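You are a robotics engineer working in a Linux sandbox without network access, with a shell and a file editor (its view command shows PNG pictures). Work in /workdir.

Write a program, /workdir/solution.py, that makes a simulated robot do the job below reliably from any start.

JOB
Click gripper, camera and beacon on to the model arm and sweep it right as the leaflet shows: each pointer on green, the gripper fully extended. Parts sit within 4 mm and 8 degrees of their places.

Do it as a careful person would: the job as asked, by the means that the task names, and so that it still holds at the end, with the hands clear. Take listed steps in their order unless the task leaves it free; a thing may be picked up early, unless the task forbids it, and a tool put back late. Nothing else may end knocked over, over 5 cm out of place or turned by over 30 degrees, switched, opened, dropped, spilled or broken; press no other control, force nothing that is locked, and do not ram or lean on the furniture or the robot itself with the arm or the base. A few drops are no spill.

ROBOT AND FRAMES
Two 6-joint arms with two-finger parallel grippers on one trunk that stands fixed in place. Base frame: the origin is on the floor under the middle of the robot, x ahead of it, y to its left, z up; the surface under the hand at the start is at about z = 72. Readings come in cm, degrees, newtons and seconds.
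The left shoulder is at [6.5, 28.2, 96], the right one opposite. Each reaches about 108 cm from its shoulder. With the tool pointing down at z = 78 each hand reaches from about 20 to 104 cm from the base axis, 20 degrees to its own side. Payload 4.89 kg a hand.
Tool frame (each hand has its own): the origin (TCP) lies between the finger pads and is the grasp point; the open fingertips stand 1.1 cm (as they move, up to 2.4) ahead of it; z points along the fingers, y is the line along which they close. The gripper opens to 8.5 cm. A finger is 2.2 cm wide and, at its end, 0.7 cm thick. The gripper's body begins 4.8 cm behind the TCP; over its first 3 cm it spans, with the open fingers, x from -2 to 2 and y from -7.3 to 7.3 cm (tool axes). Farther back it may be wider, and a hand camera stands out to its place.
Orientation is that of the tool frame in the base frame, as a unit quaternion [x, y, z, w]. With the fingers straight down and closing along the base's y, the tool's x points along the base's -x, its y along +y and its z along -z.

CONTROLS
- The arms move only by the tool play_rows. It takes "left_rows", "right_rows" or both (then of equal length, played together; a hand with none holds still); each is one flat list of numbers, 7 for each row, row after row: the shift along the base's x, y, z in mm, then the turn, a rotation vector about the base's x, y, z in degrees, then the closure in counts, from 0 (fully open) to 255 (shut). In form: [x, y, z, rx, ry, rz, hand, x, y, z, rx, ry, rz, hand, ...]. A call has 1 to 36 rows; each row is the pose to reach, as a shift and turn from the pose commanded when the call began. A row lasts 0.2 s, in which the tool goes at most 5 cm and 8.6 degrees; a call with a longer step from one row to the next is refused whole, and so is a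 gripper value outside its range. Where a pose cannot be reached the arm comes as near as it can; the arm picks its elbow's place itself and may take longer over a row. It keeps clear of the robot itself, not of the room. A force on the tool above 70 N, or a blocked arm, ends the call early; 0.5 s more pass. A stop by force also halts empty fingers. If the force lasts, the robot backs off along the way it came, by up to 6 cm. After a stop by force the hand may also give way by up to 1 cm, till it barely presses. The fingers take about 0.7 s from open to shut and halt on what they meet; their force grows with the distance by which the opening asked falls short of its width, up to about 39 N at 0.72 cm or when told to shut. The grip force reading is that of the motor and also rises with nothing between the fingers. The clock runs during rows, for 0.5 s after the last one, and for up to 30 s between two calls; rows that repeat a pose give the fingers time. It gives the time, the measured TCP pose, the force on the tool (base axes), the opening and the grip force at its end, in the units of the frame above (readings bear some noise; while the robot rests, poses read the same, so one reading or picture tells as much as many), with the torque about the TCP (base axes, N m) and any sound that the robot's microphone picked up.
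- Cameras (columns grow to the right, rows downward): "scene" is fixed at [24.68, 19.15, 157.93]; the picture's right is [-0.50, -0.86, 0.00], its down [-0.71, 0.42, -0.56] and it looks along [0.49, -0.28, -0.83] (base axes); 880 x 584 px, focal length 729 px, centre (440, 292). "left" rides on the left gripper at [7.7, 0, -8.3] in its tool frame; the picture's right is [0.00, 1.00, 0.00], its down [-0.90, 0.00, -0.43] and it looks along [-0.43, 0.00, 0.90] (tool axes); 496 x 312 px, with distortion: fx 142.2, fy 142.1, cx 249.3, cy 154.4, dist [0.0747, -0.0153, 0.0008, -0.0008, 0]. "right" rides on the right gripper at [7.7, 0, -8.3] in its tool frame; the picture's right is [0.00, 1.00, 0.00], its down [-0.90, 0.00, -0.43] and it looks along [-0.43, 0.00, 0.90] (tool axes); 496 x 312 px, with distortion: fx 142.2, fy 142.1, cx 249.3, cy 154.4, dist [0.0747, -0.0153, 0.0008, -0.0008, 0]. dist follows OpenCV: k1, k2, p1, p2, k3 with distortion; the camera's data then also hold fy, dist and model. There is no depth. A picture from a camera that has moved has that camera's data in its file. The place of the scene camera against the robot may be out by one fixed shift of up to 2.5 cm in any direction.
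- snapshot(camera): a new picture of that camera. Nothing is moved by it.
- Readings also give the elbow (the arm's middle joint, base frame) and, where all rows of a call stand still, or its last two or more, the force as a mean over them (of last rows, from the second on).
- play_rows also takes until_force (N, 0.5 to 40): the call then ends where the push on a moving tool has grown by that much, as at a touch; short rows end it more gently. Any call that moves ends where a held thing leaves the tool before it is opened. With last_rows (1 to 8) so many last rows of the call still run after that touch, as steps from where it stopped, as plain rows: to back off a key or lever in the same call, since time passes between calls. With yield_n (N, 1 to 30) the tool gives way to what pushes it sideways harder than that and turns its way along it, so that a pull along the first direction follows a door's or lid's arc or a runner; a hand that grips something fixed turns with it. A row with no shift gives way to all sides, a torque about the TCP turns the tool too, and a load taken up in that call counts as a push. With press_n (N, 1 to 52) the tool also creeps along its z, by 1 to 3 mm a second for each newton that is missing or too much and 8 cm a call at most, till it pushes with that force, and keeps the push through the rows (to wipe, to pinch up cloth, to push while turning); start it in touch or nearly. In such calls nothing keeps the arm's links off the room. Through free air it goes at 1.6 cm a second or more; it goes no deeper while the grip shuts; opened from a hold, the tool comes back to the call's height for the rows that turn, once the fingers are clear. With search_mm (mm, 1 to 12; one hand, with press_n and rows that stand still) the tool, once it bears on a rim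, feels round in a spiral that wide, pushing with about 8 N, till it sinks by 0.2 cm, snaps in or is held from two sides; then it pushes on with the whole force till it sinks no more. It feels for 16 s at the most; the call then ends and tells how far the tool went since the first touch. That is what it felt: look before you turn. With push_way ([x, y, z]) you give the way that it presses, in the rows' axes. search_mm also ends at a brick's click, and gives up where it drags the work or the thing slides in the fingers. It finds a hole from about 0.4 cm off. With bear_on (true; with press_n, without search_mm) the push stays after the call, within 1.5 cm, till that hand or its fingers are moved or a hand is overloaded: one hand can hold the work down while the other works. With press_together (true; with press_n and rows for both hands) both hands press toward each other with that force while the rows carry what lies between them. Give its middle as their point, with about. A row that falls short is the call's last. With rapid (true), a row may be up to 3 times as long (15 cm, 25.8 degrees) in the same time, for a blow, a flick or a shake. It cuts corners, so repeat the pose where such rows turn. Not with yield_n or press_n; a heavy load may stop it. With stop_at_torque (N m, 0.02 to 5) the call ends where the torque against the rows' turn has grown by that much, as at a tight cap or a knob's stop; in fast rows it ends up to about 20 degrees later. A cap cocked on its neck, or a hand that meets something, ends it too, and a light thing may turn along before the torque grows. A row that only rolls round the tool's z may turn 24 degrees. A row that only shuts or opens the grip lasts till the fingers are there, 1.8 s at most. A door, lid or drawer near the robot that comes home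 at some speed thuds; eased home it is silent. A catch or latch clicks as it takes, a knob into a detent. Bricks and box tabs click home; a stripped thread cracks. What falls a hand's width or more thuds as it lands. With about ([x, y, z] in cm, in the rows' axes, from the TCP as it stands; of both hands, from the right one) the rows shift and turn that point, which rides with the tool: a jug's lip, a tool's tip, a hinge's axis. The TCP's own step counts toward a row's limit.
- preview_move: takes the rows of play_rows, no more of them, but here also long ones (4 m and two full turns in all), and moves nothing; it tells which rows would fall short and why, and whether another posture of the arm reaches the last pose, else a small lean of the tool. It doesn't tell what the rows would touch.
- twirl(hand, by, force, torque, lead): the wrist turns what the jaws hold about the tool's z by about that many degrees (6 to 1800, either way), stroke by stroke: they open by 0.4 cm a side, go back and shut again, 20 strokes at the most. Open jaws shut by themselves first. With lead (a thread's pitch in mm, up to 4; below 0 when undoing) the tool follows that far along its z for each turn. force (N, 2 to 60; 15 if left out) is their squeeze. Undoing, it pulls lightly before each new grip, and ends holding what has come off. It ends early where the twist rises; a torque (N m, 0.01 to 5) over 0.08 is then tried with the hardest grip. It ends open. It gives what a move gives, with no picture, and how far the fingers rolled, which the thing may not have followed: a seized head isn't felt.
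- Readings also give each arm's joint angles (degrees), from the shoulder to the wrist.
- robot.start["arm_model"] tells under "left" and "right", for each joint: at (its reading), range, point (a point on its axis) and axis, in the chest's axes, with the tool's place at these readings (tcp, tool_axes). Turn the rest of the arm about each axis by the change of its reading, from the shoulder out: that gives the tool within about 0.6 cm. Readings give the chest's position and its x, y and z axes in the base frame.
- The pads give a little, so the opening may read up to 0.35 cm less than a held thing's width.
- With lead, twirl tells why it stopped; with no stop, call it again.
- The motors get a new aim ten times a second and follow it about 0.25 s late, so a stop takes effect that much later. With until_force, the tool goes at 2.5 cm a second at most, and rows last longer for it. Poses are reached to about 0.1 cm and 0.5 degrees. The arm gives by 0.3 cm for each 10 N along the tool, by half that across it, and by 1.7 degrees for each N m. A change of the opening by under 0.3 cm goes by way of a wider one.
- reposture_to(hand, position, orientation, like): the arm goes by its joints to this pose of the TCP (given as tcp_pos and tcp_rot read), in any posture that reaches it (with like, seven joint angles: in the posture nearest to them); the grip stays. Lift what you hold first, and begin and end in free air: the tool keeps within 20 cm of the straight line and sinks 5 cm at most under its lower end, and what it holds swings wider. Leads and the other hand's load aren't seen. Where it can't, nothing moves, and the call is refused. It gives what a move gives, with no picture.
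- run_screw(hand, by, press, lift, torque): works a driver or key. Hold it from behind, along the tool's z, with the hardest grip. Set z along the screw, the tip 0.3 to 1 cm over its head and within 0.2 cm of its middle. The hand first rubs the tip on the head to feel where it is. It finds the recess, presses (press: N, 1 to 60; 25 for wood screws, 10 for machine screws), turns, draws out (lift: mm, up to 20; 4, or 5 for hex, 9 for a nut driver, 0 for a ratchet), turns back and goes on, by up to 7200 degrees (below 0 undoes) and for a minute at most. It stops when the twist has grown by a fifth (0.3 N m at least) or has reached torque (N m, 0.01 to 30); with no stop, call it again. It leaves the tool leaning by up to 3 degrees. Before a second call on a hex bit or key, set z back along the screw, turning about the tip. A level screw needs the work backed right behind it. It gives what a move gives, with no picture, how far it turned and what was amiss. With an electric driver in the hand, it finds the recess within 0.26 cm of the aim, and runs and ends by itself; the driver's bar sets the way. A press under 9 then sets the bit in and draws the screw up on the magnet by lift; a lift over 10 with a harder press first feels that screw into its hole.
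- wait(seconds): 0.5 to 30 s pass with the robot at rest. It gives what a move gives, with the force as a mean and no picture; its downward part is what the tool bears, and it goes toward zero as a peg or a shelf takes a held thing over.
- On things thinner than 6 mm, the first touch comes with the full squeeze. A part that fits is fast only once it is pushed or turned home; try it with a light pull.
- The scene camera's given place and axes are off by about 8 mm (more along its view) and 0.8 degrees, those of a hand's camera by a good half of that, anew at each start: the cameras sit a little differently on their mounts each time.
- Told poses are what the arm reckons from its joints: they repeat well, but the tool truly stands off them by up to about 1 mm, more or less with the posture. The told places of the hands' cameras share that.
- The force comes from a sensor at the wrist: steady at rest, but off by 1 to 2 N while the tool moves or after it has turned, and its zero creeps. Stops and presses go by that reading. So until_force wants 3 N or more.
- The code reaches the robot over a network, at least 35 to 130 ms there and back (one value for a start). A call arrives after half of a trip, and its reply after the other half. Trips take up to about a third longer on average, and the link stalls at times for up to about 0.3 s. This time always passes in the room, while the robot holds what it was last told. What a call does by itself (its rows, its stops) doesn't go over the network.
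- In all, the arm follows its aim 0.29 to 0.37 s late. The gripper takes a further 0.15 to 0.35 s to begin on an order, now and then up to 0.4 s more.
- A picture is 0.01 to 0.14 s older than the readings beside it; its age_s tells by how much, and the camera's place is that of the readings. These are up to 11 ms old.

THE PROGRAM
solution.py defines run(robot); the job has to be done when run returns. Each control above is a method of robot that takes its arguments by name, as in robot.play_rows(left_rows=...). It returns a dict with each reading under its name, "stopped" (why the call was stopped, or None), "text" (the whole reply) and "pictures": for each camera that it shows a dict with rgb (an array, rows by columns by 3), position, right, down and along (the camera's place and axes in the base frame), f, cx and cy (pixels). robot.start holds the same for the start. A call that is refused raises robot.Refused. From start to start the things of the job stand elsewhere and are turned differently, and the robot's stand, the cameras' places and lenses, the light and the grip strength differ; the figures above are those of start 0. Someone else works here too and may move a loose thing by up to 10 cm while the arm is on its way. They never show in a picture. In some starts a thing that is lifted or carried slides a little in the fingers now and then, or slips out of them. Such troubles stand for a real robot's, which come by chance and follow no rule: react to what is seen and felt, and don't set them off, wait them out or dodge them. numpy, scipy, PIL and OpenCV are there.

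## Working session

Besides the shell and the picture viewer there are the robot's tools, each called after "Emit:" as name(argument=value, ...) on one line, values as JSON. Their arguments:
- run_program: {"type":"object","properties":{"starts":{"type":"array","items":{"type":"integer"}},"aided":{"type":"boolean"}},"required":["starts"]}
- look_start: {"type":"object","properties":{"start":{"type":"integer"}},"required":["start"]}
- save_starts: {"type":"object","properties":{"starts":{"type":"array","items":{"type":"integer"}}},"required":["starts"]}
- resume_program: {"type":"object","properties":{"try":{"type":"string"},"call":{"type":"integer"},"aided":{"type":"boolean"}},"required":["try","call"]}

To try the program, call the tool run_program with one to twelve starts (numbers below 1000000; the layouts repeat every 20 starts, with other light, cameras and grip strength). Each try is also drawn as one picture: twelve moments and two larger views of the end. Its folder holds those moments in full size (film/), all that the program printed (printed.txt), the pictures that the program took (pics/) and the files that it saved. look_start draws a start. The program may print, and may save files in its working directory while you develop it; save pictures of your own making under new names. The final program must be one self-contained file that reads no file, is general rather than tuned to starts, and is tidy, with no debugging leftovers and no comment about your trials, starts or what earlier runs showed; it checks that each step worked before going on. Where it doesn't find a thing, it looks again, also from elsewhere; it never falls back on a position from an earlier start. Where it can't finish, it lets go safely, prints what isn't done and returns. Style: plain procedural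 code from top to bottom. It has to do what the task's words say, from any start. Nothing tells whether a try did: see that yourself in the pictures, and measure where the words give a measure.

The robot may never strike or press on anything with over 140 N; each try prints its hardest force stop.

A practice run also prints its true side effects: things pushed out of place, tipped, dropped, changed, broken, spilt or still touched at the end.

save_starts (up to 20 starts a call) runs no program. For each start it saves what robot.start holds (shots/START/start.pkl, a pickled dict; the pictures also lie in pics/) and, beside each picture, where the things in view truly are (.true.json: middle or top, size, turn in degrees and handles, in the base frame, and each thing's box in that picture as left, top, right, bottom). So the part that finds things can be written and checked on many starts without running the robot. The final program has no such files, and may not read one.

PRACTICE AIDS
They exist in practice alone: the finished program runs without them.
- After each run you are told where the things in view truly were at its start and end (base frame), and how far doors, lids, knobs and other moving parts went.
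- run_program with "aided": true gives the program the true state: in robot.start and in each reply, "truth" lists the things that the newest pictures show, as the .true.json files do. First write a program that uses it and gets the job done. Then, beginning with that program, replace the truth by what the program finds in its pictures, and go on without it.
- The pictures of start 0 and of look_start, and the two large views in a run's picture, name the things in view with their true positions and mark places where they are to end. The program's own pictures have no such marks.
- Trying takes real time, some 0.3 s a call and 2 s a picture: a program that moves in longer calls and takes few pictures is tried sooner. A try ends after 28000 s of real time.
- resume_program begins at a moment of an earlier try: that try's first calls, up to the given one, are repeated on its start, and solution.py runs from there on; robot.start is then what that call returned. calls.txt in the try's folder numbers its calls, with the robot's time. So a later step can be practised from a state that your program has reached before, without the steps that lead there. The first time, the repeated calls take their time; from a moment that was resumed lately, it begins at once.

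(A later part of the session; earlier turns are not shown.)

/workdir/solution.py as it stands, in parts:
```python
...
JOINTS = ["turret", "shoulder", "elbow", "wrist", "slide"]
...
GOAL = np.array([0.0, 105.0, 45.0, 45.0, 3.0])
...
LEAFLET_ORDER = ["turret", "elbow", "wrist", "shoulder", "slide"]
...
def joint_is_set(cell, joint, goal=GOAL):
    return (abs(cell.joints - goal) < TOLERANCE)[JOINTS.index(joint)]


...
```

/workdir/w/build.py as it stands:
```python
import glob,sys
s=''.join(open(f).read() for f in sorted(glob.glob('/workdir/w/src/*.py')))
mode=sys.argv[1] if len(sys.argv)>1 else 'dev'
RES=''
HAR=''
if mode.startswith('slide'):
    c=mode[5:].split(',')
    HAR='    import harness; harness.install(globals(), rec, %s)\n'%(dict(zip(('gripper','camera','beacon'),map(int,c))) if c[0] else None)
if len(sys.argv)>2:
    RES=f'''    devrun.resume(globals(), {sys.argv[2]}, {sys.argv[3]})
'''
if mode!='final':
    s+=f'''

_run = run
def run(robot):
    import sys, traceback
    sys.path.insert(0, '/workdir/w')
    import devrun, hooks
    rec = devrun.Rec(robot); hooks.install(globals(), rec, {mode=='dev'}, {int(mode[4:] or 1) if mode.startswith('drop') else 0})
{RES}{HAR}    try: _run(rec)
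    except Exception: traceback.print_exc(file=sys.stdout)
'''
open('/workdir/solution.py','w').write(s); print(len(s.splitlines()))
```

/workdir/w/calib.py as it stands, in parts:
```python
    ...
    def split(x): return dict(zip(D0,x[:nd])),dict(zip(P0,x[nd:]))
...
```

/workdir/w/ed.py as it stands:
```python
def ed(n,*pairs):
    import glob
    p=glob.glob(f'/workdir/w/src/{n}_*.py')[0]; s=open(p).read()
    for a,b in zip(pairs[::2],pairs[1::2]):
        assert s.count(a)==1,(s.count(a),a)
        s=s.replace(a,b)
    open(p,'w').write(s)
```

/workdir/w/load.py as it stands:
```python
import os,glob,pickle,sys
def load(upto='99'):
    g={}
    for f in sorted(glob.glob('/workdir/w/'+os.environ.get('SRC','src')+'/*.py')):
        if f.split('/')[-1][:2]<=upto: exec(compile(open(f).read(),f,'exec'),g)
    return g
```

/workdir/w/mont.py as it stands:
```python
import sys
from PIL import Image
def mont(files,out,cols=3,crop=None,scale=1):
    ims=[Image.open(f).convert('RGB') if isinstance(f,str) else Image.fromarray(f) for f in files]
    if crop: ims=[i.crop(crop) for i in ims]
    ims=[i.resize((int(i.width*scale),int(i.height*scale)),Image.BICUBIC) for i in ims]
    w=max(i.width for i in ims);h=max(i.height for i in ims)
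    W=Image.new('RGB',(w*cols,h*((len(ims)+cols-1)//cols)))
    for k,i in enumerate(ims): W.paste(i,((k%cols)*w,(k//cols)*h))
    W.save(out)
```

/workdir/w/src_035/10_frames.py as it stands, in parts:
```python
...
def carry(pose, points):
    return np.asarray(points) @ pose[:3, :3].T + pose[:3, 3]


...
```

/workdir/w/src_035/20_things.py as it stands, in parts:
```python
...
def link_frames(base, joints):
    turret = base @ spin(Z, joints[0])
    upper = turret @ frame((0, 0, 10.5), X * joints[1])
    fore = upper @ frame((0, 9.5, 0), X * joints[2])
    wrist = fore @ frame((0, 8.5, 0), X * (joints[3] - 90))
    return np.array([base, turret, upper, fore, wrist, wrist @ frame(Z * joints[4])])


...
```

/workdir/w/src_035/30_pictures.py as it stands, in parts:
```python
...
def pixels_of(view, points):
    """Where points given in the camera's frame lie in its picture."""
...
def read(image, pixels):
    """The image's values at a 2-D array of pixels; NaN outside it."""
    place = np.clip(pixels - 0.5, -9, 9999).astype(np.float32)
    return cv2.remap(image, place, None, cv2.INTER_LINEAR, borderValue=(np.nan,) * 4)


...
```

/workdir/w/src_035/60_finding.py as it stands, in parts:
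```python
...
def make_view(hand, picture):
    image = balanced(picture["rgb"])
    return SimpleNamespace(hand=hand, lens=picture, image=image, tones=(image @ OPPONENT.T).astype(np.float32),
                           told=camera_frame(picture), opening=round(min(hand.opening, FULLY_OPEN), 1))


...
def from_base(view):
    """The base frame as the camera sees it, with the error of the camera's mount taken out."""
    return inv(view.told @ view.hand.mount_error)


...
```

Emit:
run_program(starts=[2,7,9,13,15,18], aided=true)

```text
start 2: the program ran to its end; ended at 886 s after 374 calls; force stops 0; side effects: none; picture: runs/035_start2/film.png
truly, at the start (base frame, cm): beacon middle [76.1, 17.7, 73.9], turned -165.0 degrees; model gripper middle [83.4, 10.4, 74.2], turned 97.0 degrees; model camera middle [64.8, 10.6, 73.9], turned 53.0 degrees; turret middle [77.5, -3.7, 81.0], turned to -45.0 degrees (shut -45.0, open 0.0); upper arm middle [82.8, 1.6, 82.5], turned to -90.0 degrees (shut -90.0, open 45.0); slide middle [90.2, 9.0, 86.9], slid to -0.0 (shut 0.0, open 3.0); forearm middle [89.0, 7.8, 82.5], turned to -0.0 degrees (shut 0.0, open 110.0); parts block middle [62.7, 17.1, 72.6], turned -87.0 degrees; wrist middle [90.8, 9.6, 84.7], turned to 90.0 degrees (shut -30.0, open 90.0)
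truly, at the end (base frame, cm): beacon middle [72.7, 0.8, 75.1], turned -178.0 degrees; model gripper middle [77.5, -23.2, 94.2], turned -180.0 degrees; model camera middle [77.5, -17.8, 98.3], turned 0.0 degrees; slide middle [77.5, -20.6, 94.7], slid to 3.0 (shut 0.0, open 3.0); wrist middle [77.5, -15.7, 96.5], turned to 43.6 degrees (shut -30.0, open 90.0); forearm middle [77.5, -12.0, 95.3], turned to 42.8 degrees (shut 0.0, open 110.0); parts block middle [62.7, 17.1, 72.6], turned -87.0 degrees; upper arm middle [77.5, -5.7, 89.8], turned to 15.1 degrees (shut -90.0, open 45.0)
truly, parts that move: turret turns from -45 (shut) to 0 (open) degrees: -45 at the start, -45 to 0 on the way, 0 at the end; upper arm turns from -90 (shut) to 45 (open) degrees: -90 at the start, -90 to 15.1 on the way, 15.1 at the end; slide slides from 0 (shut) to 30 (open) mm: -0 at the start, -0 to 30 on the way, 30 at the end; forearm turns from 0 (shut) to 110 (open) degrees: -0 at the start, -0 to 45.6 on the way, 42.8 at the end; wrist turns from -30 (shut) to 90 (open) degrees: 90 at the start, 43.6 to 90 on the way, 43.6 at the end
[45] pick gripper True left w 2.96 2.99 tilt25
[51] TEST DROP gripper seat [89.68  9.51 96.23] 0.0
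[59]   not at [90.21  9.   72.  ]
[65]   on seat? gripper True 0.78
[72] pick gripper True left w 2.96 2.99 tilt8
   [81]  snap
[102] pick camera True left w 2.17 2.19 tilt12
   [104]  thud
[105] TEST DROP camera way [67.02 10.53 89.96] 0.0
[105]   travel failed left [92.34 11.18 91.54] [67.02 10.53 89.96]
[120] pick camera True left w 1.95 2.01 tilt47
   [121] 23 (left hand): the held thing left the tool; the comma 
[121]   travel failed left [72.87  8.87 78.35] [69.55  7.9  78.12]
[121] set_down [74.   10.   72.02]
[134] pick camera True left w 1.95 2.01 tilt47
[137]   hold [ 0.17  0.   -0.04] -0.6 d[-0.01 -0.09  0.21] dyaw0 tilt1/2
   [138] 14 (left hand): the force on the tool changed by as muc 
[140] set_down [74.   10.   72.02]
[153] pick camera True left w 2.17 2.19 tilt12
   [161]  snap
[181] pick beacon True left w 2.13 2.16 tilt4
[187] TEST DROP beacon seat [72.71  0.85 82.3 ] 0.0
[203] pick beacon True left w 2.13 2.16 tilt4
   [211]  snap
[235] turret l [-0.4 -0.1  0.1 89.7  0. ]
[253] elbow l [-0.4 -0.  46.1 89.5 -0. ]
[284] wrist l [ 0.1  0.1 42.9 44.2  0. ]
[316] stroke shoulder right 105.3 op [2.28, 2.28, 2.24, 2.28] dF [0, 10, 12, 12, 11, 14, 14, 5, 6]
[323] shoulder r [ -4.1 104.4  42.2  44.4  -0. ]
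[335] stroke slide right 3.4 op [2.4, 2.4] dF [1, 4, 4, 9, 0, 0]
[342] slide r [ -0.1 105.2  42.7  43.4   3. ]
[374] end db[ 0.02 -0.1   0.  ] yaw0.1 j[  0.  105.1  42.8  43.6   3. ] dj[ 0.12 -0.11 -0.11  0.08 -0.04] ['gripper', 'camera', 'beacon'] cpu 55
Done.

start 7: the program ran to its end; ended at 1388 s after 544 calls; force stops 0; side effects: none; picture: runs/035_start7/film.png
truly, at the start (base frame, cm): beacon middle [78.6, 12.3, 73.9], turned 128.0 degrees; model gripper middle [71.3, -8.6, 74.2], turned -149.0 degrees; model camera middle [67.8, 8.5, 73.9], turned 66.0 degrees; turret middle [67.5, -18.7, 81.0], turned to -45.0 degrees (shut -45.0, open 0.0); upper arm middle [72.8, -13.4, 82.5], turned to -90.0 degrees (shut -90.0, open 45.0); parts block middle [63.5, 7.3, 72.6], turned -90.0 degrees; slide middle [80.2, -6.0, 86.9], slid to -0.0 (shut 0.0, open 3.0); wrist middle [80.8, -5.4, 84.7], turned to 90.0 degrees (shut -30.0, open 90.0); forearm middle [79.0, -7.2, 82.5], turned to -0.0 degrees (shut 0.0, open 110.0)
truly, at the end (base frame, cm): beacon middle [62.7, -14.2, 75.1], turned 118.0 degrees; model gripper middle [67.5, -38.5, 93.1], turned 180.0 degrees; model camera middle [67.5, -33.3, 97.5], turned 180.0 degrees; wrist middle [67.5, -31.1, 95.8], turned to 42.5 degrees (shut -30.0, open 90.0); forearm middle [67.5, -27.3, 94.8], turned to 46.3 degrees (shut 0.0, open 110.0); slide middle [67.5, -36.0, 93.8], slid to 3.0 (shut 0.0, open 3.0); upper arm middle [67.5, -20.7, 89.7], turned to 15.8 degrees (shut -90.0, open 45.0); turret middle [67.5, -18.7, 81.0], turned to 0.0 degrees (shut -45.0, open 0.0); parts block middle [63.5, 7.3, 72.6], turned -90.0 degrees
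truly, parts that move: turret turns from -45 (shut) to 0 (open) degrees: -45 at the start, -45 to 0 on the way, 0 at the end; upper arm turns from -90 (shut) to 45 (open) degrees: -90 at the start, -90 to 15.8 on the way, 15.8 at the end; slide slides from 0 (shut) to 30 (open) mm: -0 at the start, -0 to 30 on the way, 30 at the end; wrist turns from -30 (shut) to 90 (open) degrees: 90 at the start, 42.5 to 90 on the way, 42.5 at the end; forearm turns from 0 (shut) to 110 (open) degrees: -0 at the start, -0 to 46.3 on the way, 46.3 at the end
[45] pick gripper True left w 2.15 2.2 tilt25
[52] TEST DROP gripper seat [79.78 -6.47 96.3 ] 0.0
   [54]  thud
[70] shift gripper False left [84.3  -5.62 73.75]
[87] turret l [-13.8  -0.    0.4  89.7   0. ]
   [119] 11 (right hand): the held thing left the tool; the comm thud
[119]   travel failed right [55.89 -0.53 78.5 ] [56.79 -3.66 90.57]
[119] set_down [58.2  -0.   73.63]
[119] shift gripper True right [58.98 -2.52 72.  ]
[135] turret r [-44.9  -0.2   0.   89.9  -0.1]
[156] pick gripper True left w 2.15 2.2 tilt25
   [166]  snap
[189] pick camera True right w 2.17 2.2 tilt0
   [191]  thud
[192] TEST DROP camera way [74.88  3.79 88.1 ] 0.0
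[192]   travel failed right [82.42 -3.8  91.33] [74.88  3.79 88.1 ]
[206] pick camera True right w 2.17 2.2 tilt0
   [216]  snap
[238] pick beacon True left w 2.13 2.15 tilt4
   [247]  snap
[274] turret l [-0.1 -0.1  0.1 88.5  0. ]
[293] elbow r [-0.1  0.7 44.9 87.6 -0. ]
[327] wrist r [-0.4  0.9 41.4 44.2  0.3]
[350] shoulder r [ -3.3 102.7  40.8  44.6   0.2]
[362] stroke slide right 3.4 op [2.41, 2.41] dF [0, 4, 4, 7, 0, 1]
[369] slide r [  0.1 103.7  41.1  43.9   3. ]
[401] end db[-0.05  0.06 -0.01] yaw-0.1 j[ -0.  103.4  41.5  43.9   3. ] dj[ 0.02  0.23 -0.35 -0.17 -0.07] ['gripper', 'camera', 'beacon'] cpu 61
[417] survey [102.09   3.39  85.68]
[426] stroke slide right 3.4 op [2.41] dF [3, 6, 1, 1]
[432] slide r [  0.1 104.2  41.7  43.2   3. ]
[464] end db[-0.05  0.07  0.  ] yaw-0.1 j[  0.  104.5  41.6  43.3   3. ] dj[-0.    0.24 -0.3  -0.37 -0.08] ['gripper', 'camera', 'beacon'] cpu 78
[480] survey [102.09   3.38  85.66]
[495] elbow l [  0.  104.4  46.6  42.6   2.9]
[504] stroke slide right 3.4 op [2.41] dF [2, 8, 0, 0]
[512] slide r [  0.3 105.8  46.1  42.4   2.9]
[544] end db[-0.03  0.04 -0.02] yaw-0.0 j[  0.  105.8  46.3  42.5   3. ] dj[-0.13  0.09 -0.43 -0.14 -0.09] ['gripper', 'camera', 'beacon'] cpu 94
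Done.

start 9: the program ran to its end; ended at 1052 s after 420 calls; force stops 0; side effects: none; picture: runs/035_start9/film.png
truly, at the start (base frame, cm): beacon middle [84.1, 8.8, 73.9], turned 59.0 degrees; model gripper middle [62.8, 1.7, 74.2], turned -14.0 degrees; model camera middle [75.1, 7.7, 73.9], turned 153.0 degrees; turret middle [72.5, -13.7, 81.0], turned to -45.0 degrees (shut -45.0, open 0.0); parts block middle [68.5, 12.3, 72.6], turned -90.0 degrees; upper arm middle [77.8, -8.4, 82.5], turned to -90.0 degrees (shut -90.0, open 45.0); slide middle [85.2, -1.0, 86.9], slid to -0.0 (shut 0.0, open 3.0); wrist middle [85.8, -0.4, 84.7], turned to 90.0 degrees (shut -30.0, open 90.0); forearm middle [84.0, -2.2, 82.5], turned to -0.0 degrees (shut 0.0, open 110.0); arm leaflet middle [103.2, 11.6, 85.3], turned -84.0 degrees
truly, at the end (base frame, cm): beacon middle [67.7, -9.2, 75.1], turned -108.0 degrees; model gripper middle [72.4, -33.0, 92.9], turned 0.0 degrees; model camera middle [72.4, -28.1, 97.6], turned 0.0 degrees; wrist middle [72.4, -25.8, 96.0], turned to 47.2 degrees (shut -30.0, open 90.0); slide middle [72.4, -30.5, 93.7], slid to 3.0 (shut 0.0, open 3.0); forearm middle [72.5, -22.0, 95.1], turned to 45.4 degrees (shut 0.0, open 110.0); upper arm middle [72.5, -15.6, 89.8], turned to 14.7 degrees (shut -90.0, open 45.0); turret middle [72.5, -13.7, 81.0], turned to -0.3 degrees (shut -45.0, open 0.0); parts block middle [68.5, 12.3, 72.6], turned -90.0 degrees
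truly, parts that move: turret turns from -45 (shut) to 0 (open) degrees: -45 at the start, -45 to 0 on the way, -0.3 at the end; upper arm turns from -90 (shut) to 45 (open) degrees: -90 at the start, -90 to 14.7 on the way, 14.7 at the end; slide slides from 0 (shut) to 30 (open) mm: -0 at the start, -0 to 30 on the way, 30 at the end; wrist turns from -30 (shut) to 90 (open) degrees: 90 at the start, 47.2 to 90 on the way, 47.2 at the end; forearm turns from 0 (shut) to 110 (open) degrees: -0 at the start, -0 to 46.4 on the way, 45.4 at the end
[45] pick gripper True left w 2.96 3.0 tilt8
[51] TEST DROP gripper seat [85.06 -0.73 96.12] 0.0
[76]   not at [85.29 -1.   72.06]
[82]   on seat? gripper True 0.8
[89] pick gripper True left w 2.96 3.0 tilt8
   [98]  snap
[120] pick camera True left w 2.17 2.21 tilt12
   [122]  thud
[123] TEST DROP camera way [84.66  3.16 92.22] 0.0
[123]   travel failed left [87.14  1.   91.64] [84.66  3.16 92.22]
[142] set_down [71.89 -0.   73.15]
[142] shift camera True left [71.92 -0.07 73.15]
[157] pick camera True left w 1.95 1.99 tilt35
[163] set_down [70.   -0.   72.09]
[177] pick camera True left w 2.17 2.21 tilt12
   [186]  snap
[214] pick beacon True left w 2.13 2.16 tilt4
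[217] TEST DROP beacon end [67.51 -9.12 84.3 ] 0.0
[217]   travel failed left [67.61 -9.18 80.87] [67.51 -9.12 84.3 ]
   [239] 14 (left hand): the force on the tool changed by as muc 
[241] set_down [71.91 -0.   73.29]
[241] shift beacon True left [71.92 -0.01 73.31]
[256] pick beacon True left w 2.13 2.08 tilt35
   [266]  snap
[291] turret l [-0.1 -0.2  0.3 90.   0. ]
[312] elbow l [ 0.   0.5 46.6 89.5 -0.1]
[331] wrist l [-0.1  0.  45.1 48.1  0. ]
[370] shoulder r [ -2.4 103.3  45.4  47.4  -0. ]
[382] stroke slide right 3.4 op [2.39, 2.39] dF [1, 3, 4, 4, 1, 0]
[388] slide r [ -0.2 104.5  45.6  46.9   3. ]
[420] end db[-0.05 -0.02  0.01] yaw-0.0 j[ -0.3 104.7  45.4  47.2   3. ] dj[ 0.03 -0.27  0.13 -0.14 -0.09] ['gripper', 'camera', 'beacon'] cpu 76
Done.

start 13: the program ran to its end; ended at 1249 s after 516 calls; force stops 0; side effects: none; picture: runs/035_start13/film.png
truly, at the start (base frame, cm): beacon middle [83.1, 29.2, 73.9], turned -36.0 degrees; model gripper middle [60.6, 2.2, 74.2], turned 97.0 degrees; model camera middle [78.5, 19.9, 73.9], turned -79.0 degrees; parts block middle [73.5, 27.3, 72.6], turned -90.0 degrees; turret middle [77.5, 1.3, 81.0], turned to -45.0 degrees (shut -45.0, open 0.0)
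truly, at the end (base frame, cm): beacon middle [72.7, 5.8, 75.1], turned 28.0 degrees; model gripper middle [77.4, -18.2, 92.9], turned 180.0 degrees; model camera middle [77.4, -13.2, 97.6], turned 0.0 degrees; slide middle [77.4, -15.7, 93.7], slid to 3.0 (shut 0.0, open 3.0); wrist middle [77.5, -11.0, 95.9], turned to 46.1 degrees (shut -30.0, open 90.0); forearm middle [77.5, -7.2, 95.0], turned to 45.2 degrees (shut 0.0, open 110.0); parts block middle [73.5, 27.3, 72.6], turned -90.0 degrees
truly, parts that move: turret turns from -45 (shut) to 0 (open) degrees: -45 at the start, -45 to 0 on the way, -0.2 at the end; slide slides from 0 (shut) to 30 (open) mm: -0 at the start, -0 to 30 on the way, 30 at the end; upper arm turns from -90 (shut) to 45 (open) degrees: -90 at the start, -90 to 15.4 on the way, 15.4 at the end; wrist turns from -30 (shut) to 90 (open) degrees: 90 at the start, 46.1 to 90 on the way, 46.1 at the end; forearm turns from 0 (shut) to 110 (open) degrees: -0 at the start, -0 to 46.3 on the way, 45.2 at the end
[46] pick gripper True left w 2.96 3.0 tilt4
   [48]  thud
[49] TEST DROP gripper way [84.4   8.72 95.32] 0.0
[49]   travel failed left [90.07 14.14 94.32] [84.4   8.72 95.32]
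[84]   not at [84.52  8.59 71.9 ]
[90]   on seat? gripper False 0.18
[107] survey [106.83  17.97  85.76]
   [122] 13 (left hand): the force on the tool changed by as muc 
[124] set_down [65.55 26.45 73.  ]
[124] shift gripper True left [65.6  26.43 72.95]
[137] pick gripper True left w 2.96 3.0 tilt47
[143] set_down [70.   16.   72.11]
[156] pick gripper True left w 2.96 3.04 tilt4
   [157] 13 (left hand): the held thing left the tool; the comma thud
[157]   travel failed left [89.65 14.53 94.48] [73.41 15.21 92.8 ]
[170] pick gripper True left w 2.96 3.0 tilt4
   [171] 22 (left hand): the held thing left the tool; the comma thud, thud
[171]   travel failed left [89.69 14.49 94.52] [86.99 14.15 95.03]
   [187] 11 (left hand): the force on the tool changed by as muc 
[196] set_down [66.19 28.   73.  ]
[196] shift gripper True left [66.18 28.06 72.98]
[210] pick gripper True left w 2.96 3.0 tilt47
[216] set_down [70.   16.   72.11]
[229] pick gripper True left w 2.96 3.0 tilt4
   [238]  snap
[259] pick camera True left w 2.17 2.21 tilt8
   [261]  thud
[262] TEST DROP camera way [81.77 18.73 96.97] 0.0
[262]   travel failed left [92.04 16.08 91.31] [81.77 18.73 96.97]
[278] pick camera True left w 2.17 2.21 tilt8
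   [287]  snap
[317] pick beacon True left w 2.13 2.12 tilt8
   [319]  thud
[320] TEST DROP beacon way [86.61 21.24 89.26] 0.0
[320]   travel failed left [72.35  5.95 80.73] [86.61 21.24 89.26]
[341] pick beacon True left w 2.13 2.16 tilt68
   [345] 14 (left hand): the force on the tool changed by as muc 
[347] set_down [64.   20.   71.91]
[360] pick beacon True left w 2.13 2.16 tilt4
   [368]  snap
[392] turret l [ 0.1 -0.1  0.1 90.4  0.1]
[410] elbow l [-0.1  0.1 46.8 89.5 -0. ]
[427] wrist l [-0.1  0.1 45.1 46.9  0.1]
[464] shoulder l [ -0.5 104.7  44.5  47.2  -0. ]
[476] stroke slide right 3.4 op [2.35, 2.35] dF [1, 2, 4, 5, 0, 0]
[484] slide r [ -0.4 105.6  45.   46.    2.9]
[516] end db[-0.03  0.08 -0.03] yaw0.6 j[ -0.2 105.4  45.2  46.1   3. ] dj[-0.17 -0.   -0.89  0.23 -0.12] ['gripper', 'camera', 'beacon'] cpu 73
Done.

start 15: the program ran to its end; ended at 1092 s after 414 calls; force stops 0; side effects: none; picture: runs/035_start15/film.png
truly, at the start (base frame, cm): beacon middle [72.0, 14.0, 73.9], turned -20.0 degrees; model gripper middle [47.9, -16.1, 74.2], turned 157.0 degrees; model camera middle [58.6, 2.5, 73.9], turned 13.0 degrees; turret middle [67.5, -13.7, 81.0], turned to -45.0 degrees (shut -45.0, open 0.0); parts block middle [63.5, 12.3, 72.6], turned -90.0 degrees; slide middle [80.2, -1.0, 86.9], slid to -0.0 (shut 0.0, open 3.0); wrist middle [80.8, -0.4, 84.7], turned to 90.0 degrees (shut -30.0, open 90.0); arm leaflet middle [91.4, 13.0, 85.3], turned -75.0 degrees; upper arm middle [72.8, -8.4, 82.5], turned to -90.0 degrees (shut -90.0, open 45.0); forearm middle [79.0, -2.2, 82.5], turned to -0.0 degrees (shut 0.0, open 110.0)
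truly, at the end (base frame, cm): beacon middle [62.7, -9.2, 75.1], turned -30.0 degrees; model gripper middle [67.4, -33.2, 94.7], turned 180.0 degrees; model camera middle [67.4, -27.6, 98.6], turned 0.0 degrees; wrist middle [67.4, -25.6, 96.7], turned to 42.1 degrees (shut -30.0, open 90.0); slide middle [67.4, -30.6, 95.1], slid to 3.0 (shut 0.0, open 3.0); forearm middle [67.4, -21.9, 95.4], turned to 42.3 degrees (shut 0.0, open 110.0); upper arm middle [67.5, -15.6, 89.8], turned to 15.0 degrees (shut -90.0, open 45.0); turret middle [67.5, -13.7, 81.0], turned to -0.4 degrees (shut -45.0, open 0.0); parts block middle [63.5, 12.3, 72.6], turned -90.0 degrees
truly, parts that move: turret turns from -45 (shut) to 0 (open) degrees: -45 at the start, -45 to 0 on the way, -0.4 at the end; slide slides from 0 (shut) to 30 (open) mm: -0 at the start, -0 to 30 on the way, 30 at the end; wrist turns from -30 (shut) to 90 (open) degrees: 90 at the start, 42.1 to 90 on the way, 42.1 at the end; upper arm turns from -90 (shut) to 45 (open) degrees: -90 at the start, -90 to 15 on the way, 15 at the end; forearm turns from 0 (shut) to 110 (open) degrees: -0 at the start, -0 to 45.4 on the way, 42.3 at the end
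[62] pick gripper True right w 2.15 2.2 tilt0
   [64]  thud
[65] TEST DROP gripper way [64.9  -9.05 92.74] 0.0
[65]   travel failed right [80.22 -1.08 94.36] [64.9  -9.05 92.74]
   [88] 13 (right hand): the force on the tool changed by as mu 
[90] set_down [56.19 10.   73.13]
[90] shift gripper True right [56.22 10.03 73.19]
[106] pick gripper True right w 2.96 3.0 tilt35
[112] set_down [66.   -0.   72.05]
[126] pick gripper True right w 2.96 3.0 tilt0
   [136]  snap
[157] pick camera True right w 2.17 2.2 tilt0
[160] TEST DROP camera end [82.22  1.08 92.21] 0.0
[160]   travel failed right [82.23  1.1  91.42] [82.22  1.08 92.21]
[167]   not at [82.29  1.13 71.98]
[174]   on seat? camera True 0.78
[182] pick camera True right w 2.17 2.2 tilt0
   [190]  snap
[211] pick beacon True right w 2.13 2.17 tilt4
[214] TEST DROP beacon way [69.89  3.41 82.91] 0.0
[214]   travel failed right [62.61 -9.18 80.71] [69.89  3.41 82.91]
   [239] 13 (right hand): the force on the tool changed by as mu 
[241] set_down [55.91 10.   73.19]
[241] shift beacon True right [55.91 10.03 73.21]
[256] pick beacon True right w 2.13 2.09 tilt35
   [266]  snap
[292] turret r [-0.  -0.   0.3 90.3  0. ]
[310] elbow r [-0.2  0.1 45.7 90.1  0. ]
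[328]   model 0.852847784884931 3 0.85 db[-0.   -0.07  0.04] yaw-0.3 j[ 0.    0.3  42.7  50.8   0.21] dj[ 0.24  0.15 -0.23  0.66  0.07]
[343] wrist r [-0.   0.1 42.1 44.   0.2]
[364] shoulder r [ -3.1 104.   41.9  43.5   0.1]
[374] stroke slide right 3.4 op [2.39, 2.39] dF [1, 4, 4, 6, 0, 0]
[381] slide r [ -0.5 105.5  41.7  42.3   3.1]
[414] end db[-0.02 -0.07  0.06] yaw-0.1 j[ -0.4 105.   42.3  42.1   3. ] dj[-0.03 -0.   -0.1  -0.04 -0.04] ['gripper', 'camera', 'beacon'] cpu 70
Done.

start 18: the program ran to its end; ended at 958 s after 385 calls; force stops 0; side effects: none; picture: runs/035_start18/film.png
truly, at the start (base frame, cm): beacon middle [70.3, 28.6, 73.9], turned 47.0 degrees; model gripper middle [61.3, 12.2, 74.2], turned -154.0 degrees; model camera middle [81.2, 14.8, 73.9], turned 3.0 degrees; turret middle [72.5, -3.7, 81.0], turned to -45.0 degrees (shut -45.0, open 0.0); upper arm middle [77.8, 1.6, 82.5], turned to -90.0 degrees (shut -90.0, open 45.0); slide middle [85.2, 9.0, 86.9], slid to -0.0 (shut 0.0, open 3.0); wrist middle [85.8, 9.6, 84.7], turned to 90.0 degrees (shut -30.0, open 90.0); parts block middle [77.3, 13.8, 72.6], turned -109.0 degrees; forearm middle [84.0, 7.8, 82.5], turned to -0.0 degrees (shut 0.0, open 110.0); arm leaflet middle [95.4, 17.4, 85.3], turned -91.0 degrees
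truly, at the end (base frame, cm): beacon middle [67.7, 0.8, 75.1], turned 101.0 degrees; model gripper middle [72.4, -23.3, 93.2], turned 0.0 degrees; model camera middle [72.5, -18.2, 97.6], turned 180.0 degrees; slide middle [72.5, -20.8, 93.8], slid to 3.0 (shut 0.0, open 3.0); wrist middle [72.5, -16.0, 95.9], turned to 44.0 degrees (shut -30.0, open 90.0); forearm middle [72.5, -12.2, 95.0], turned to 46.0 degrees (shut 0.0, open 110.0); upper arm middle [72.5, -5.7, 89.8], turned to 15.1 degrees (shut -90.0, open 45.0)
truly, parts that move: turret turns from -45 (shut) to 0 (open) degrees: -45 at the start, -45 to 0 on the way, -0.2 at the end; upper arm turns from -90 (shut) to 45 (open) degrees: -90 at the start, -90 to 15.1 on the way, 15.1 at the end; slide slides from 0 (shut) to 30 (open) mm: -0 at the start, -0 to 30 on the way, 30 at the end; wrist turns from -30 (shut) to 90 (open) degrees: 90 at the start, 44 to 90 on the way, 44 at the end; forearm turns from 0 (shut) to 110 (open) degrees: -0 at the start, -0 to 46.4 on the way, 46 at the end
[46] pick gripper True left w 2.96 3.0 tilt0
   [48]  thud
[49] TEST DROP gripper end [84.14  9.04 94.28] 0.0
[49]   travel failed left [85.21  9.03 94.33] [84.14  9.04 94.28]
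[62] shift gripper False left [80.19  4.85 73.1 ]
[77] turret l [-13.6   0.   -0.   89.5  -0. ]
   [92] 14 (left hand): the force on the tool changed by as muc 
[94] set_down [64.2  22.   73.06]
[94] shift gripper True left [64.23 21.99 73.12]
[110] turret l [-44.8  -0.1   0.3  89.9   0. ]
[124] pick gripper True left w 2.96 3.0 tilt47
[130] set_down [68.   18.   71.97]
[143] pick gripper True left w 2.96 3.0 tilt0
   [153]  snap
[174] pick camera True left w 2.17 2.2 tilt8
[178] TEST DROP camera end [87.66 10.47 96.28] 0.0
[178]   travel failed left [87.15 11.03 91.45] [87.66 10.47 96.28]
[186]   not at [87.86 10.65 71.99]
[193]   on seat? camera True 0.82
[201] pick camera True left w 2.17 2.2 tilt0
   [209]  snap
[230] pick beacon True left w 2.13 2.16 tilt4
   [239]  snap
[263] turret l [ 0.  -0.1  0.  89.1  0. ]
[281] elbow l [ 0.   0.3 46.7 88.6 -0.1]
[299] wrist l [-0.  -0.1 46.1 44.8  0.1]
[336] shoulder r [ -1.3 104.2  45.5  44.9  -0.1]
[346] stroke slide right 3.4 op [2.37, 2.37] dF [0, 3, 3, 6, 0, 0]
[354] slide r [ -0.1 105.3  45.7  43.8   2.9]
[385] end db[-0.1  0.1 -0. ] yaw0.1 j[ -0.2 105.1  46.   44.    3. ] dj[ 0.03  0.27 -0.33 -0.31 -0.13] ['gripper', 'camera', 'beacon'] cpu 56
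Done.
```

```bash
cd /workdir/w; cat dials.py; ls ../runs/035_start2 | tr '\n' ' '; cat devrun.py | head -60
```

```text
"""rectified dials from the last pictures of runs: dials.py RUNDIR..."""
from rp import *
import glob,json,sys,re
from PIL import Image
g=load('99'); G=SimpleNamespace(**g)
def tiles(d):
    txt=open(d+'/printed.txt').read()
    cells=sorted(glob.glob(d+'/cell_*.pkl'),key=lambda f:int(re.findall(r'_(\d+)\.pkl',f)[0]))
    cell=SimpleNamespace(**pickle.load(open(cells[-1],'rb'))); F=G.link_frames(cell.base,cell.joints); views=[]
    for f in sorted(glob.glob(d+'/pics/*.json'))[-13:]:
        p=json.load(open(f)); p['rgb']=np.array(Image.open(f[:-4]+'png').convert('RGB')); views.append(G.make_view(cell.hands[f.split('_')[-1][:-5]],p))
    out=[]
    for k in(2,3,4):
        c=G.carry(F[k],(-1.75,0,0))
        def sc(v): e=v.told[:3,3]-c; px=G.pixels_of(v,G.carry(G.from_base(v),c)); return -e[0]/np.linalg.norm(e)**2*(30<px[0]<466 and 20<px[1]<175)
        v=max(views,key=sc); u=np.linspace(2.4,-2.4,84)
        pts=c+u[None,:,None]*G.Y+u[:,None,None]*G.Z
        out.append(np.clip(np.nan_to_num(G.read(v.image,G.pixels_of(v,G.carry(G.from_base(v),pts))))*230,0,255).astype(np.uint8))
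    im=np.ascontiguousarray(np.hstack(out+[np.zeros((84,6,3),np.uint8)])); cv2.putText(im,d.split('start')[-1],(2,12),0,.45,(255,0,255),1); return im
mont([tiles(d) for d in sys.argv[1:]],'dials.png',4,scale=1.3)
calls.txt cell_105.pkl cell_121.pkl cell_140.pkl cell_168.pkl cell_219.pkl cell_235.pkl cell_253.pkl cell_284.pkl cell_31.pkl cell_323.pkl cell_342.pkl cell_52.pkl cell_88.pkl film film.png log.pkl pics printed.txt rest.pkl solution.py """dev wrapper: records replies, logs estimates against truth"""
import pickle,time,traceback,sys,os,numpy as np
sys.path.insert(0,'/workdir/w')
def rundir(run):
    import glob
    return glob.glob('/workdir/runs/%03d_start%s'%(run if isinstance(run,tuple) else (run,'*')))[0]
class Rec:
    def __init__(s,robot):
        s._r=robot; s.start=robot.start; s.Refused=robot.Refused; s.f=open('log.pkl','wb'); pickle.dump(('start',{},robot.start),s.f); s.truth={}; s.n=0; s.note(robot.start)
    def note(s,r):
        s.truth.update({t['name']:t for t in r.get('truth') or []})
    def __getattr__(s,name):
        def call(**kw):
            r=getattr(s._r,name)(**kw); s.n+=1; pickle.dump((name,kw,r),s.f); s.f.flush(); s.note(r)
            if r.get('stopped') or r.get('heard'): print('   [%d]'%s.n,str(r.get('stopped') or '')[15:70],r.get('heard') or '')
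            return r
        return call
class End(BaseException): pass
class Replay:
    class Refused(Exception): pass
    def __init__(s,run,stop=10**9):
        import glob
        s.dir=rundir(run)
        s.f=open(s.dir+'/log.pkl','rb'); s.start=pickle.load(s.f)[2]; s.truth={}; s.n=0; s.stop=stop; s.note(s.start)
    note=Rec.note
    def __getattr__(s,name):
        def call(**kw):
            try: n,k,r=pickle.load(s.f)
            except EOFError: raise End('log ends')
            s.n+=1
            if n!=name or s.n>s.stop: raise End(f'diverged at {s.n}: {n} vs {name}')
            s.note(r)
            if r.get('stopped') or r.get('heard'): print('   [%d]'%s.n,str(r.get('stopped') or '')[15:70],r.get('heard') or '')
            return r
        return call
def entries(run):
    import glob
    f=open(rundir(run)+'/log.pkl','rb')
    while True:
        try: yield pickle.load(f)
        except EOFError: return

def resume(g,run,call):
    from types import SimpleNamespace
    d=pickle.load(open(rundir(run)+f'/cell_{call}.pkl','rb')); b0=g['begin']
    def begin(robot):
        cell=SimpleNamespace(**d); cell.robot=robot; g['take_readings'](cell,robot.play_rows(left_rows=[0]*6+[cell.hands['left'].closure])); return cell
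    g['begin']=begin; g['take_stock']=lambda cell:None; g['part_order']=lambda cell:list(g['PARTS'])
```

```bash
cd /workdir/w; export OMP_NUM_THREADS=1; cat > wedge2.py <<'E'
"""polar profile of the green wedges in the closest pictures while the model is still packed"""
from rp import *
import glob,json,sys,re
from PIL import Image
g=load('99'); G=SimpleNamespace(**g); cand={2:[],3:[],4:[]}
for d in sorted(glob.glob('../runs/03[345]_*')):
    cells=sorted(glob.glob(d+'/cell_*.pkl'),key=lambda f:int(re.findall(r'_(\d+)\.pkl',f)[0]))
    cell=SimpleNamespace(**pickle.load(open(cells[1],'rb'))); n1=int(re.findall(r'_(\d+)\.pkl',cells[2])[0]); F=G.link_frames(cell.base,cell.joints)
    for f in sorted(glob.glob(d+'/pics/*_left.json')):
        if int(f.split('/')[-1].split('_')[0])>30: continue
        p=json.load(open(f)); p['rgb']=np.zeros((9,9,3),np.uint8)+9; v=G.make_view(cell.hands['left'],p)
        for k in cand:
            c=G.carry(F[k],(-1.75,0,0)); e=v.told[:3,3]-c; q=G.carry(G.from_base(v),c); px=G.pixels_of(v,q)
            if 30<px[0]<466 and 20<px[1]<170 and q[2]>3: cand[k].append((-(e@F[k][:3,0])/np.linalg.norm(e)**2*(np.linalg.norm(q)/q[2]),f,F[k],cell))
ims=[]
for k in cand:
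    for sc,f,F,cell in sorted(cand[k],key=lambda c:-c[0])[:8]:
        p=json.load(open(f)); p['rgb']=np.array(Image.open(f[:-4]+'png').convert('RGB')); v=G.make_view(cell.hands['left'],p)
        u=np.linspace(2.3,-2.3,200); pts=G.carry(F,np.array([-1.75,0,0])+u[None,:,None]*G.Y+u[:,None,None]*G.Z)
        ims.append(np.clip(np.nan_to_num(G.read(v.image,G.pixels_of(v,G.carry(G.from_base(v),pts))))*230,0,255).astype(np.uint8))
mont(ims,'a.png',8,scale=1)
E
python wedge2.py
```

```text
Traceback (most recent call last):
  File "/workdir/w/wedge2.py", line 11, in <module>
    p=json.load(open(f)); p['rgb']=np.zeros((9,9,3),np.uint8)+9; v=G.make_view(cell.hands['left'],p)
                                                                   ~~~~~~~~~~~^^^^^^^^^^^^^^^^^^^^^^
  File "/workdir/w/src/60_finding.py", line 4, in make_view
    image = balanced(picture["rgb"])
  File "/workdir/w/src/30_pictures.py", line 32, in balanced
    return image / np.median(pale[tint <= np.percentile(tint, 50)], axis=0)
                                          ~~~~~~~~~~~~~^^^^^^^^^^
IndexError: index -1 is out of bounds for axis 0 with size 0
```

View /workdir/w/a.png

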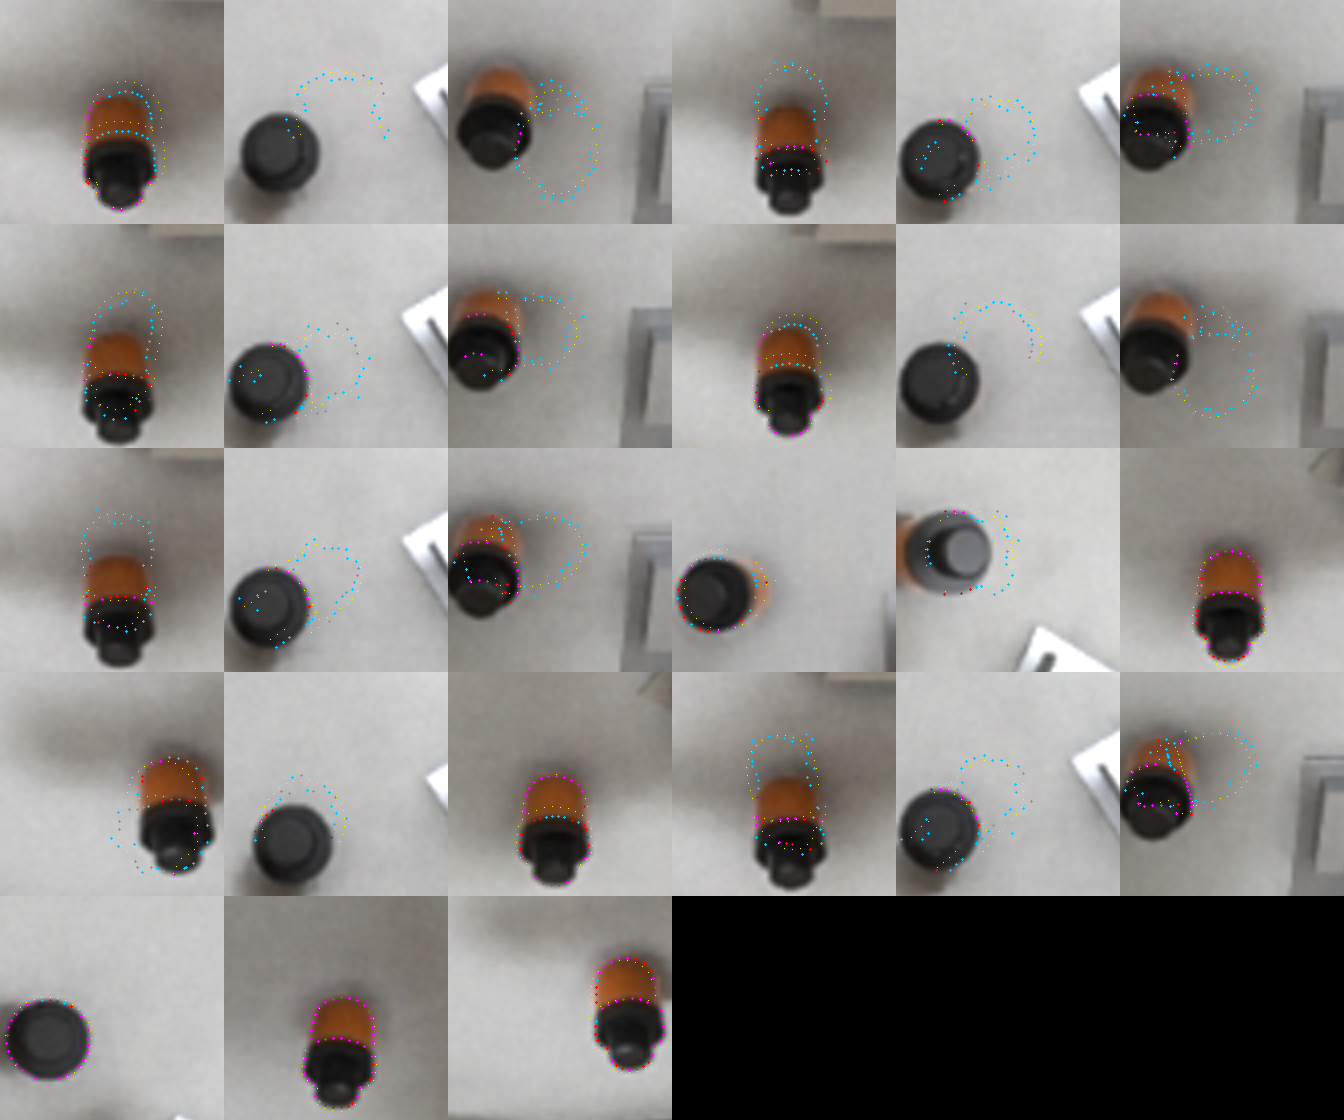

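```bash
cd /workdir/w; export OMP_NUM_THREADS=1; sed -i "s/np.zeros((9,9,3),np.uint8)+9/np.random.randint(1,255,(40,40,3))/" wedge2.py; python wedge2.py && echo ok
```

```text
ok
```

View /workdir/w/a.png

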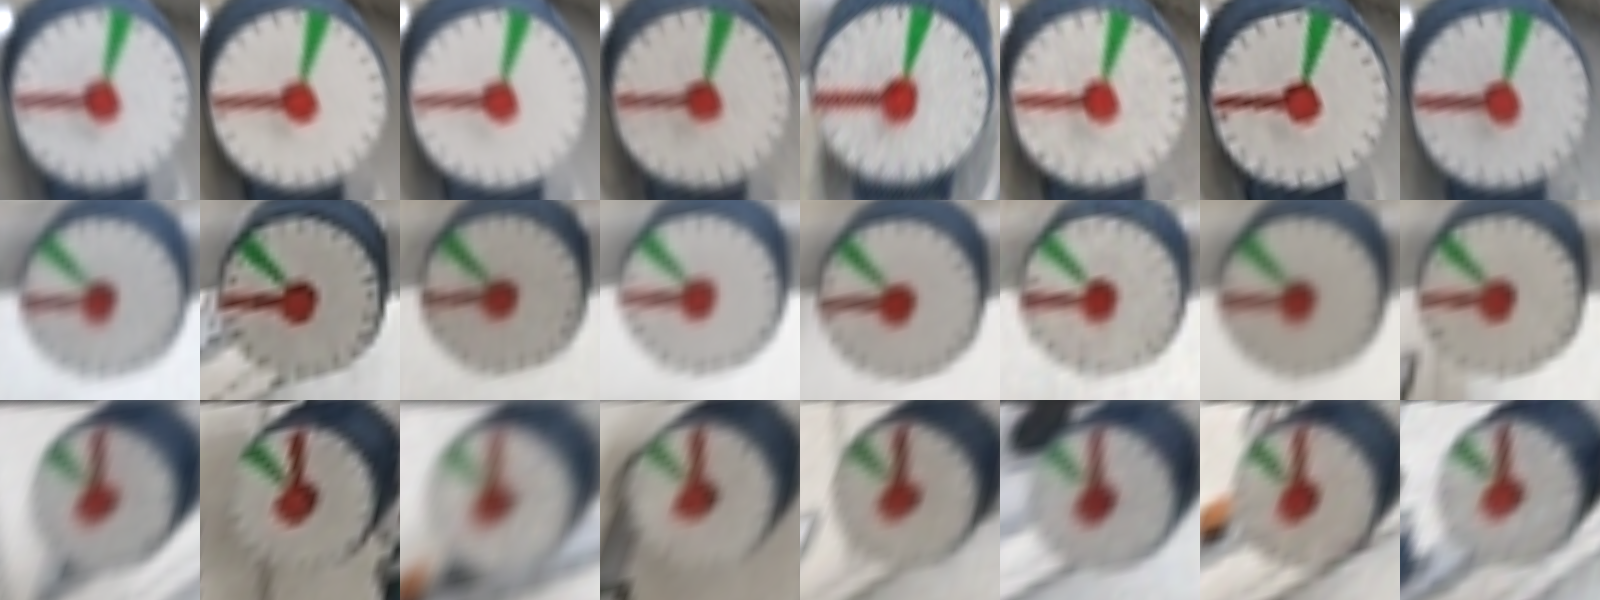

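```bash
cd /workdir/w; export OMP_NUM_THREADS=1 OPENBLAS_NUM_THREADS=1
python - <<'E'
from ed import ed
ed('90','''def joint_is_set(cell, joint, goal=GOAL):
    return (abs(cell.joints - goal) < TOLERANCE)[JOINTS.index(joint)]
''','''def joint_is_set(cell, joint, goal, tolerance=TOLERANCE):
    return (abs(cell.joints - goal) < tolerance)[JOINTS.index(joint)]
''','''for joint in LEAFLET_ORDER if not joint_is_set(cell, joint)])''','''for joint in LEAFLET_ORDER if not joint_is_set(cell, joint, GOAL, LAST_TOLERANCE)])''')
ed('20','''TOLERANCE = np.array([3.2, 3.2, 3.2, 3.2, 0.2])
''','''# How closely a joint is set, and how far it may have strayed at the end; the green reaches 8 degrees either way.
TOLERANCE = np.array([3.2, 3.2, 3.2, 3.2, 0.2])
LAST_TOLERANCE = np.array([4.0, 4.0, 4.0, 4.0, 0.2])
''')
E
grep -n "joint_is_set" src/*.py; python dry.py plain 5; python build.py final; cd ..; python -m pyflakes solution.py 2>&1 | head; awk '{ if (length>m) m=length } END {print m}' solution.py; grep -n -i -E "truth|open\(|pickle|debug|start [0-9]|trial|run [0-9]|print" solution.py
python - <<'E'
import ast,re
s=open('/workdir/solution.py').read(); t=ast.parse(s)
names=[n.name for n in t.body if isinstance(n,(ast.FunctionDef,ast.ClassDef))]+[x.id for n in t.body if isinstance(n,ast.Assign) for tg in n.targets for x in ast.walk(tg) if isinstance(x,ast.Name)]
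print('unused:',[n for n in names if len(re.findall(r'\b'+n+r'\b',s))<2])
import builtins,symtable
def walk(st):
    for sy in st.get_symbols():
        if sy.is_global() and sy.is_referenced() and sy.get_name() not in G and not hasattr(builtins,sy.get_name()): print('undefined',sy.get_name(),st.get_name())
        if st.get_type()=='function' and sy.is_local() and not sy.is_referenced() and not sy.get_name().startswith(('_','.')) and not any(sy.get_name() in c.get_identifiers() for c in st.get_children()): print('unused local',sy.get_name(),st.get_name())
    for c in st.get_children(): walk(c)
G={}; exec(s,G); walk(symtable.symtable(s,'s','exec'))
E
```

```text
src/90_steps.py:290:def joint_is_set(cell, joint, goal, tolerance=TOLERANCE):
src/90_steps.py:333:        if joint_is_set(cell, joint, goal) and (attempt or joint != "slide"):
src/90_steps.py:340:    if not joint_is_set(cell, joint, goal):
src/90_steps.py:355:            + [f"the {joint} is not set" for joint in LEAFLET_ORDER if not joint_is_set(cell, joint, GOAL, LAST_TOLERANCE)])
5 gl8 (z100/30) cl12 (z97/25) bl4 (z81/20) tul>0 ell>48 wrl>41 shr>105 slr>3  0 rows 2163 calls 247 cpu 12 route 6
1666
python3.13: No module named pyflakes
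134
892:    """The leaflet as an obstacle: the leaning plane on which all views agree about the print. None if there is none."""
1662:                print("Stopped:", trouble)
1664:            print("Done.")
1666:    print("Not done:", "; ".join(undone(cell)))
unused: ['run']
undefined screw top
unused local inward block
unused local width post
unused local centre post
unused local back placed
unused local linkage hand_solids
unused local without model_solids
unused local but loose_solids
unused local tips listen
unused local marks swept
unused local frames_at fit
unused local rest fit_link
unused local cell fit_part
unused local spot resting_poses
unused local cell fit_resting
unused local name fit_resting
unused local spot fit_resting
unused local views fit_resting
unused local lean fit_resting
unused local points layers
unused local colour colour_map
unused local masks find_model
unused local frames find_model
unused local distance look
unused local shift survey
unused local way raised
unused local height exact_grasps
unused local hand plan_carry
unused local heights plan_shifting
unused local middle handle_of
unused local overrun plan_stroke
unused local every plan_stroke
unused local cell undone
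```

```bash
cd /workdir/w; cp -r src src_036; cp ../solution.py final_036.py; md5sum ../solution.py; head -c 900 ../runs/034_start228/calls.txt; grep -n -i -E "left the tool|thud|pop" ../runs/034_start228/calls.txt | head
```

```text
86dfe7cc9c196291d1e757fe5e180bde  ../solution.py
1 3.0 s play_rows
2 5.7 s play_rows
3 5.8 s snapshot
4 8.4 s play_rows
5 8.6 s snapshot
6 11.2 s play_rows
7 11.3 s snapshot
8 14.1 s play_rows
9 14.2 s snapshot
10 16.6 s play_rows
11 16.7 s snapshot
12 19.5 s play_rows
13 19.6 s snapshot
14 22.2 s play_rows
15 22.3 s snapshot
16 24.9 s play_rows
17 25.0 s snapshot
18 31.9 s play_rows
19 32.0 s snapshot
20 37.6 s play_rows
21 37.7 s snapshot
22 40.9 s play_rows
23 41.0 s snapshot
24 47.0 s play_rows
25 50.2 s play_rows
26 50.3 s snapshot
27 56.3 s play_rows
28 56.4 s snapshot
29 62.5 s play_rows
30 64.3 s play_rows
31 64.4 s snapshot
32 71.3 s play_rows
33 71.4 s snapshot
34 76.7 s play_rows
35 76.8 s snapshot
36 81.8 s play_rows
37 81.9 s snapshot
38 84.5 s play_rows
39 89.3 s play_rows
40 89.4 s snapshot
41 92.6 s play_rows
42 92.7 s snapshot
43 94.9 s play_rows
44 97.4 s play_rows
45 103.6 s play_rows
46 104.7 s play_rows
47 104.9 s 
```

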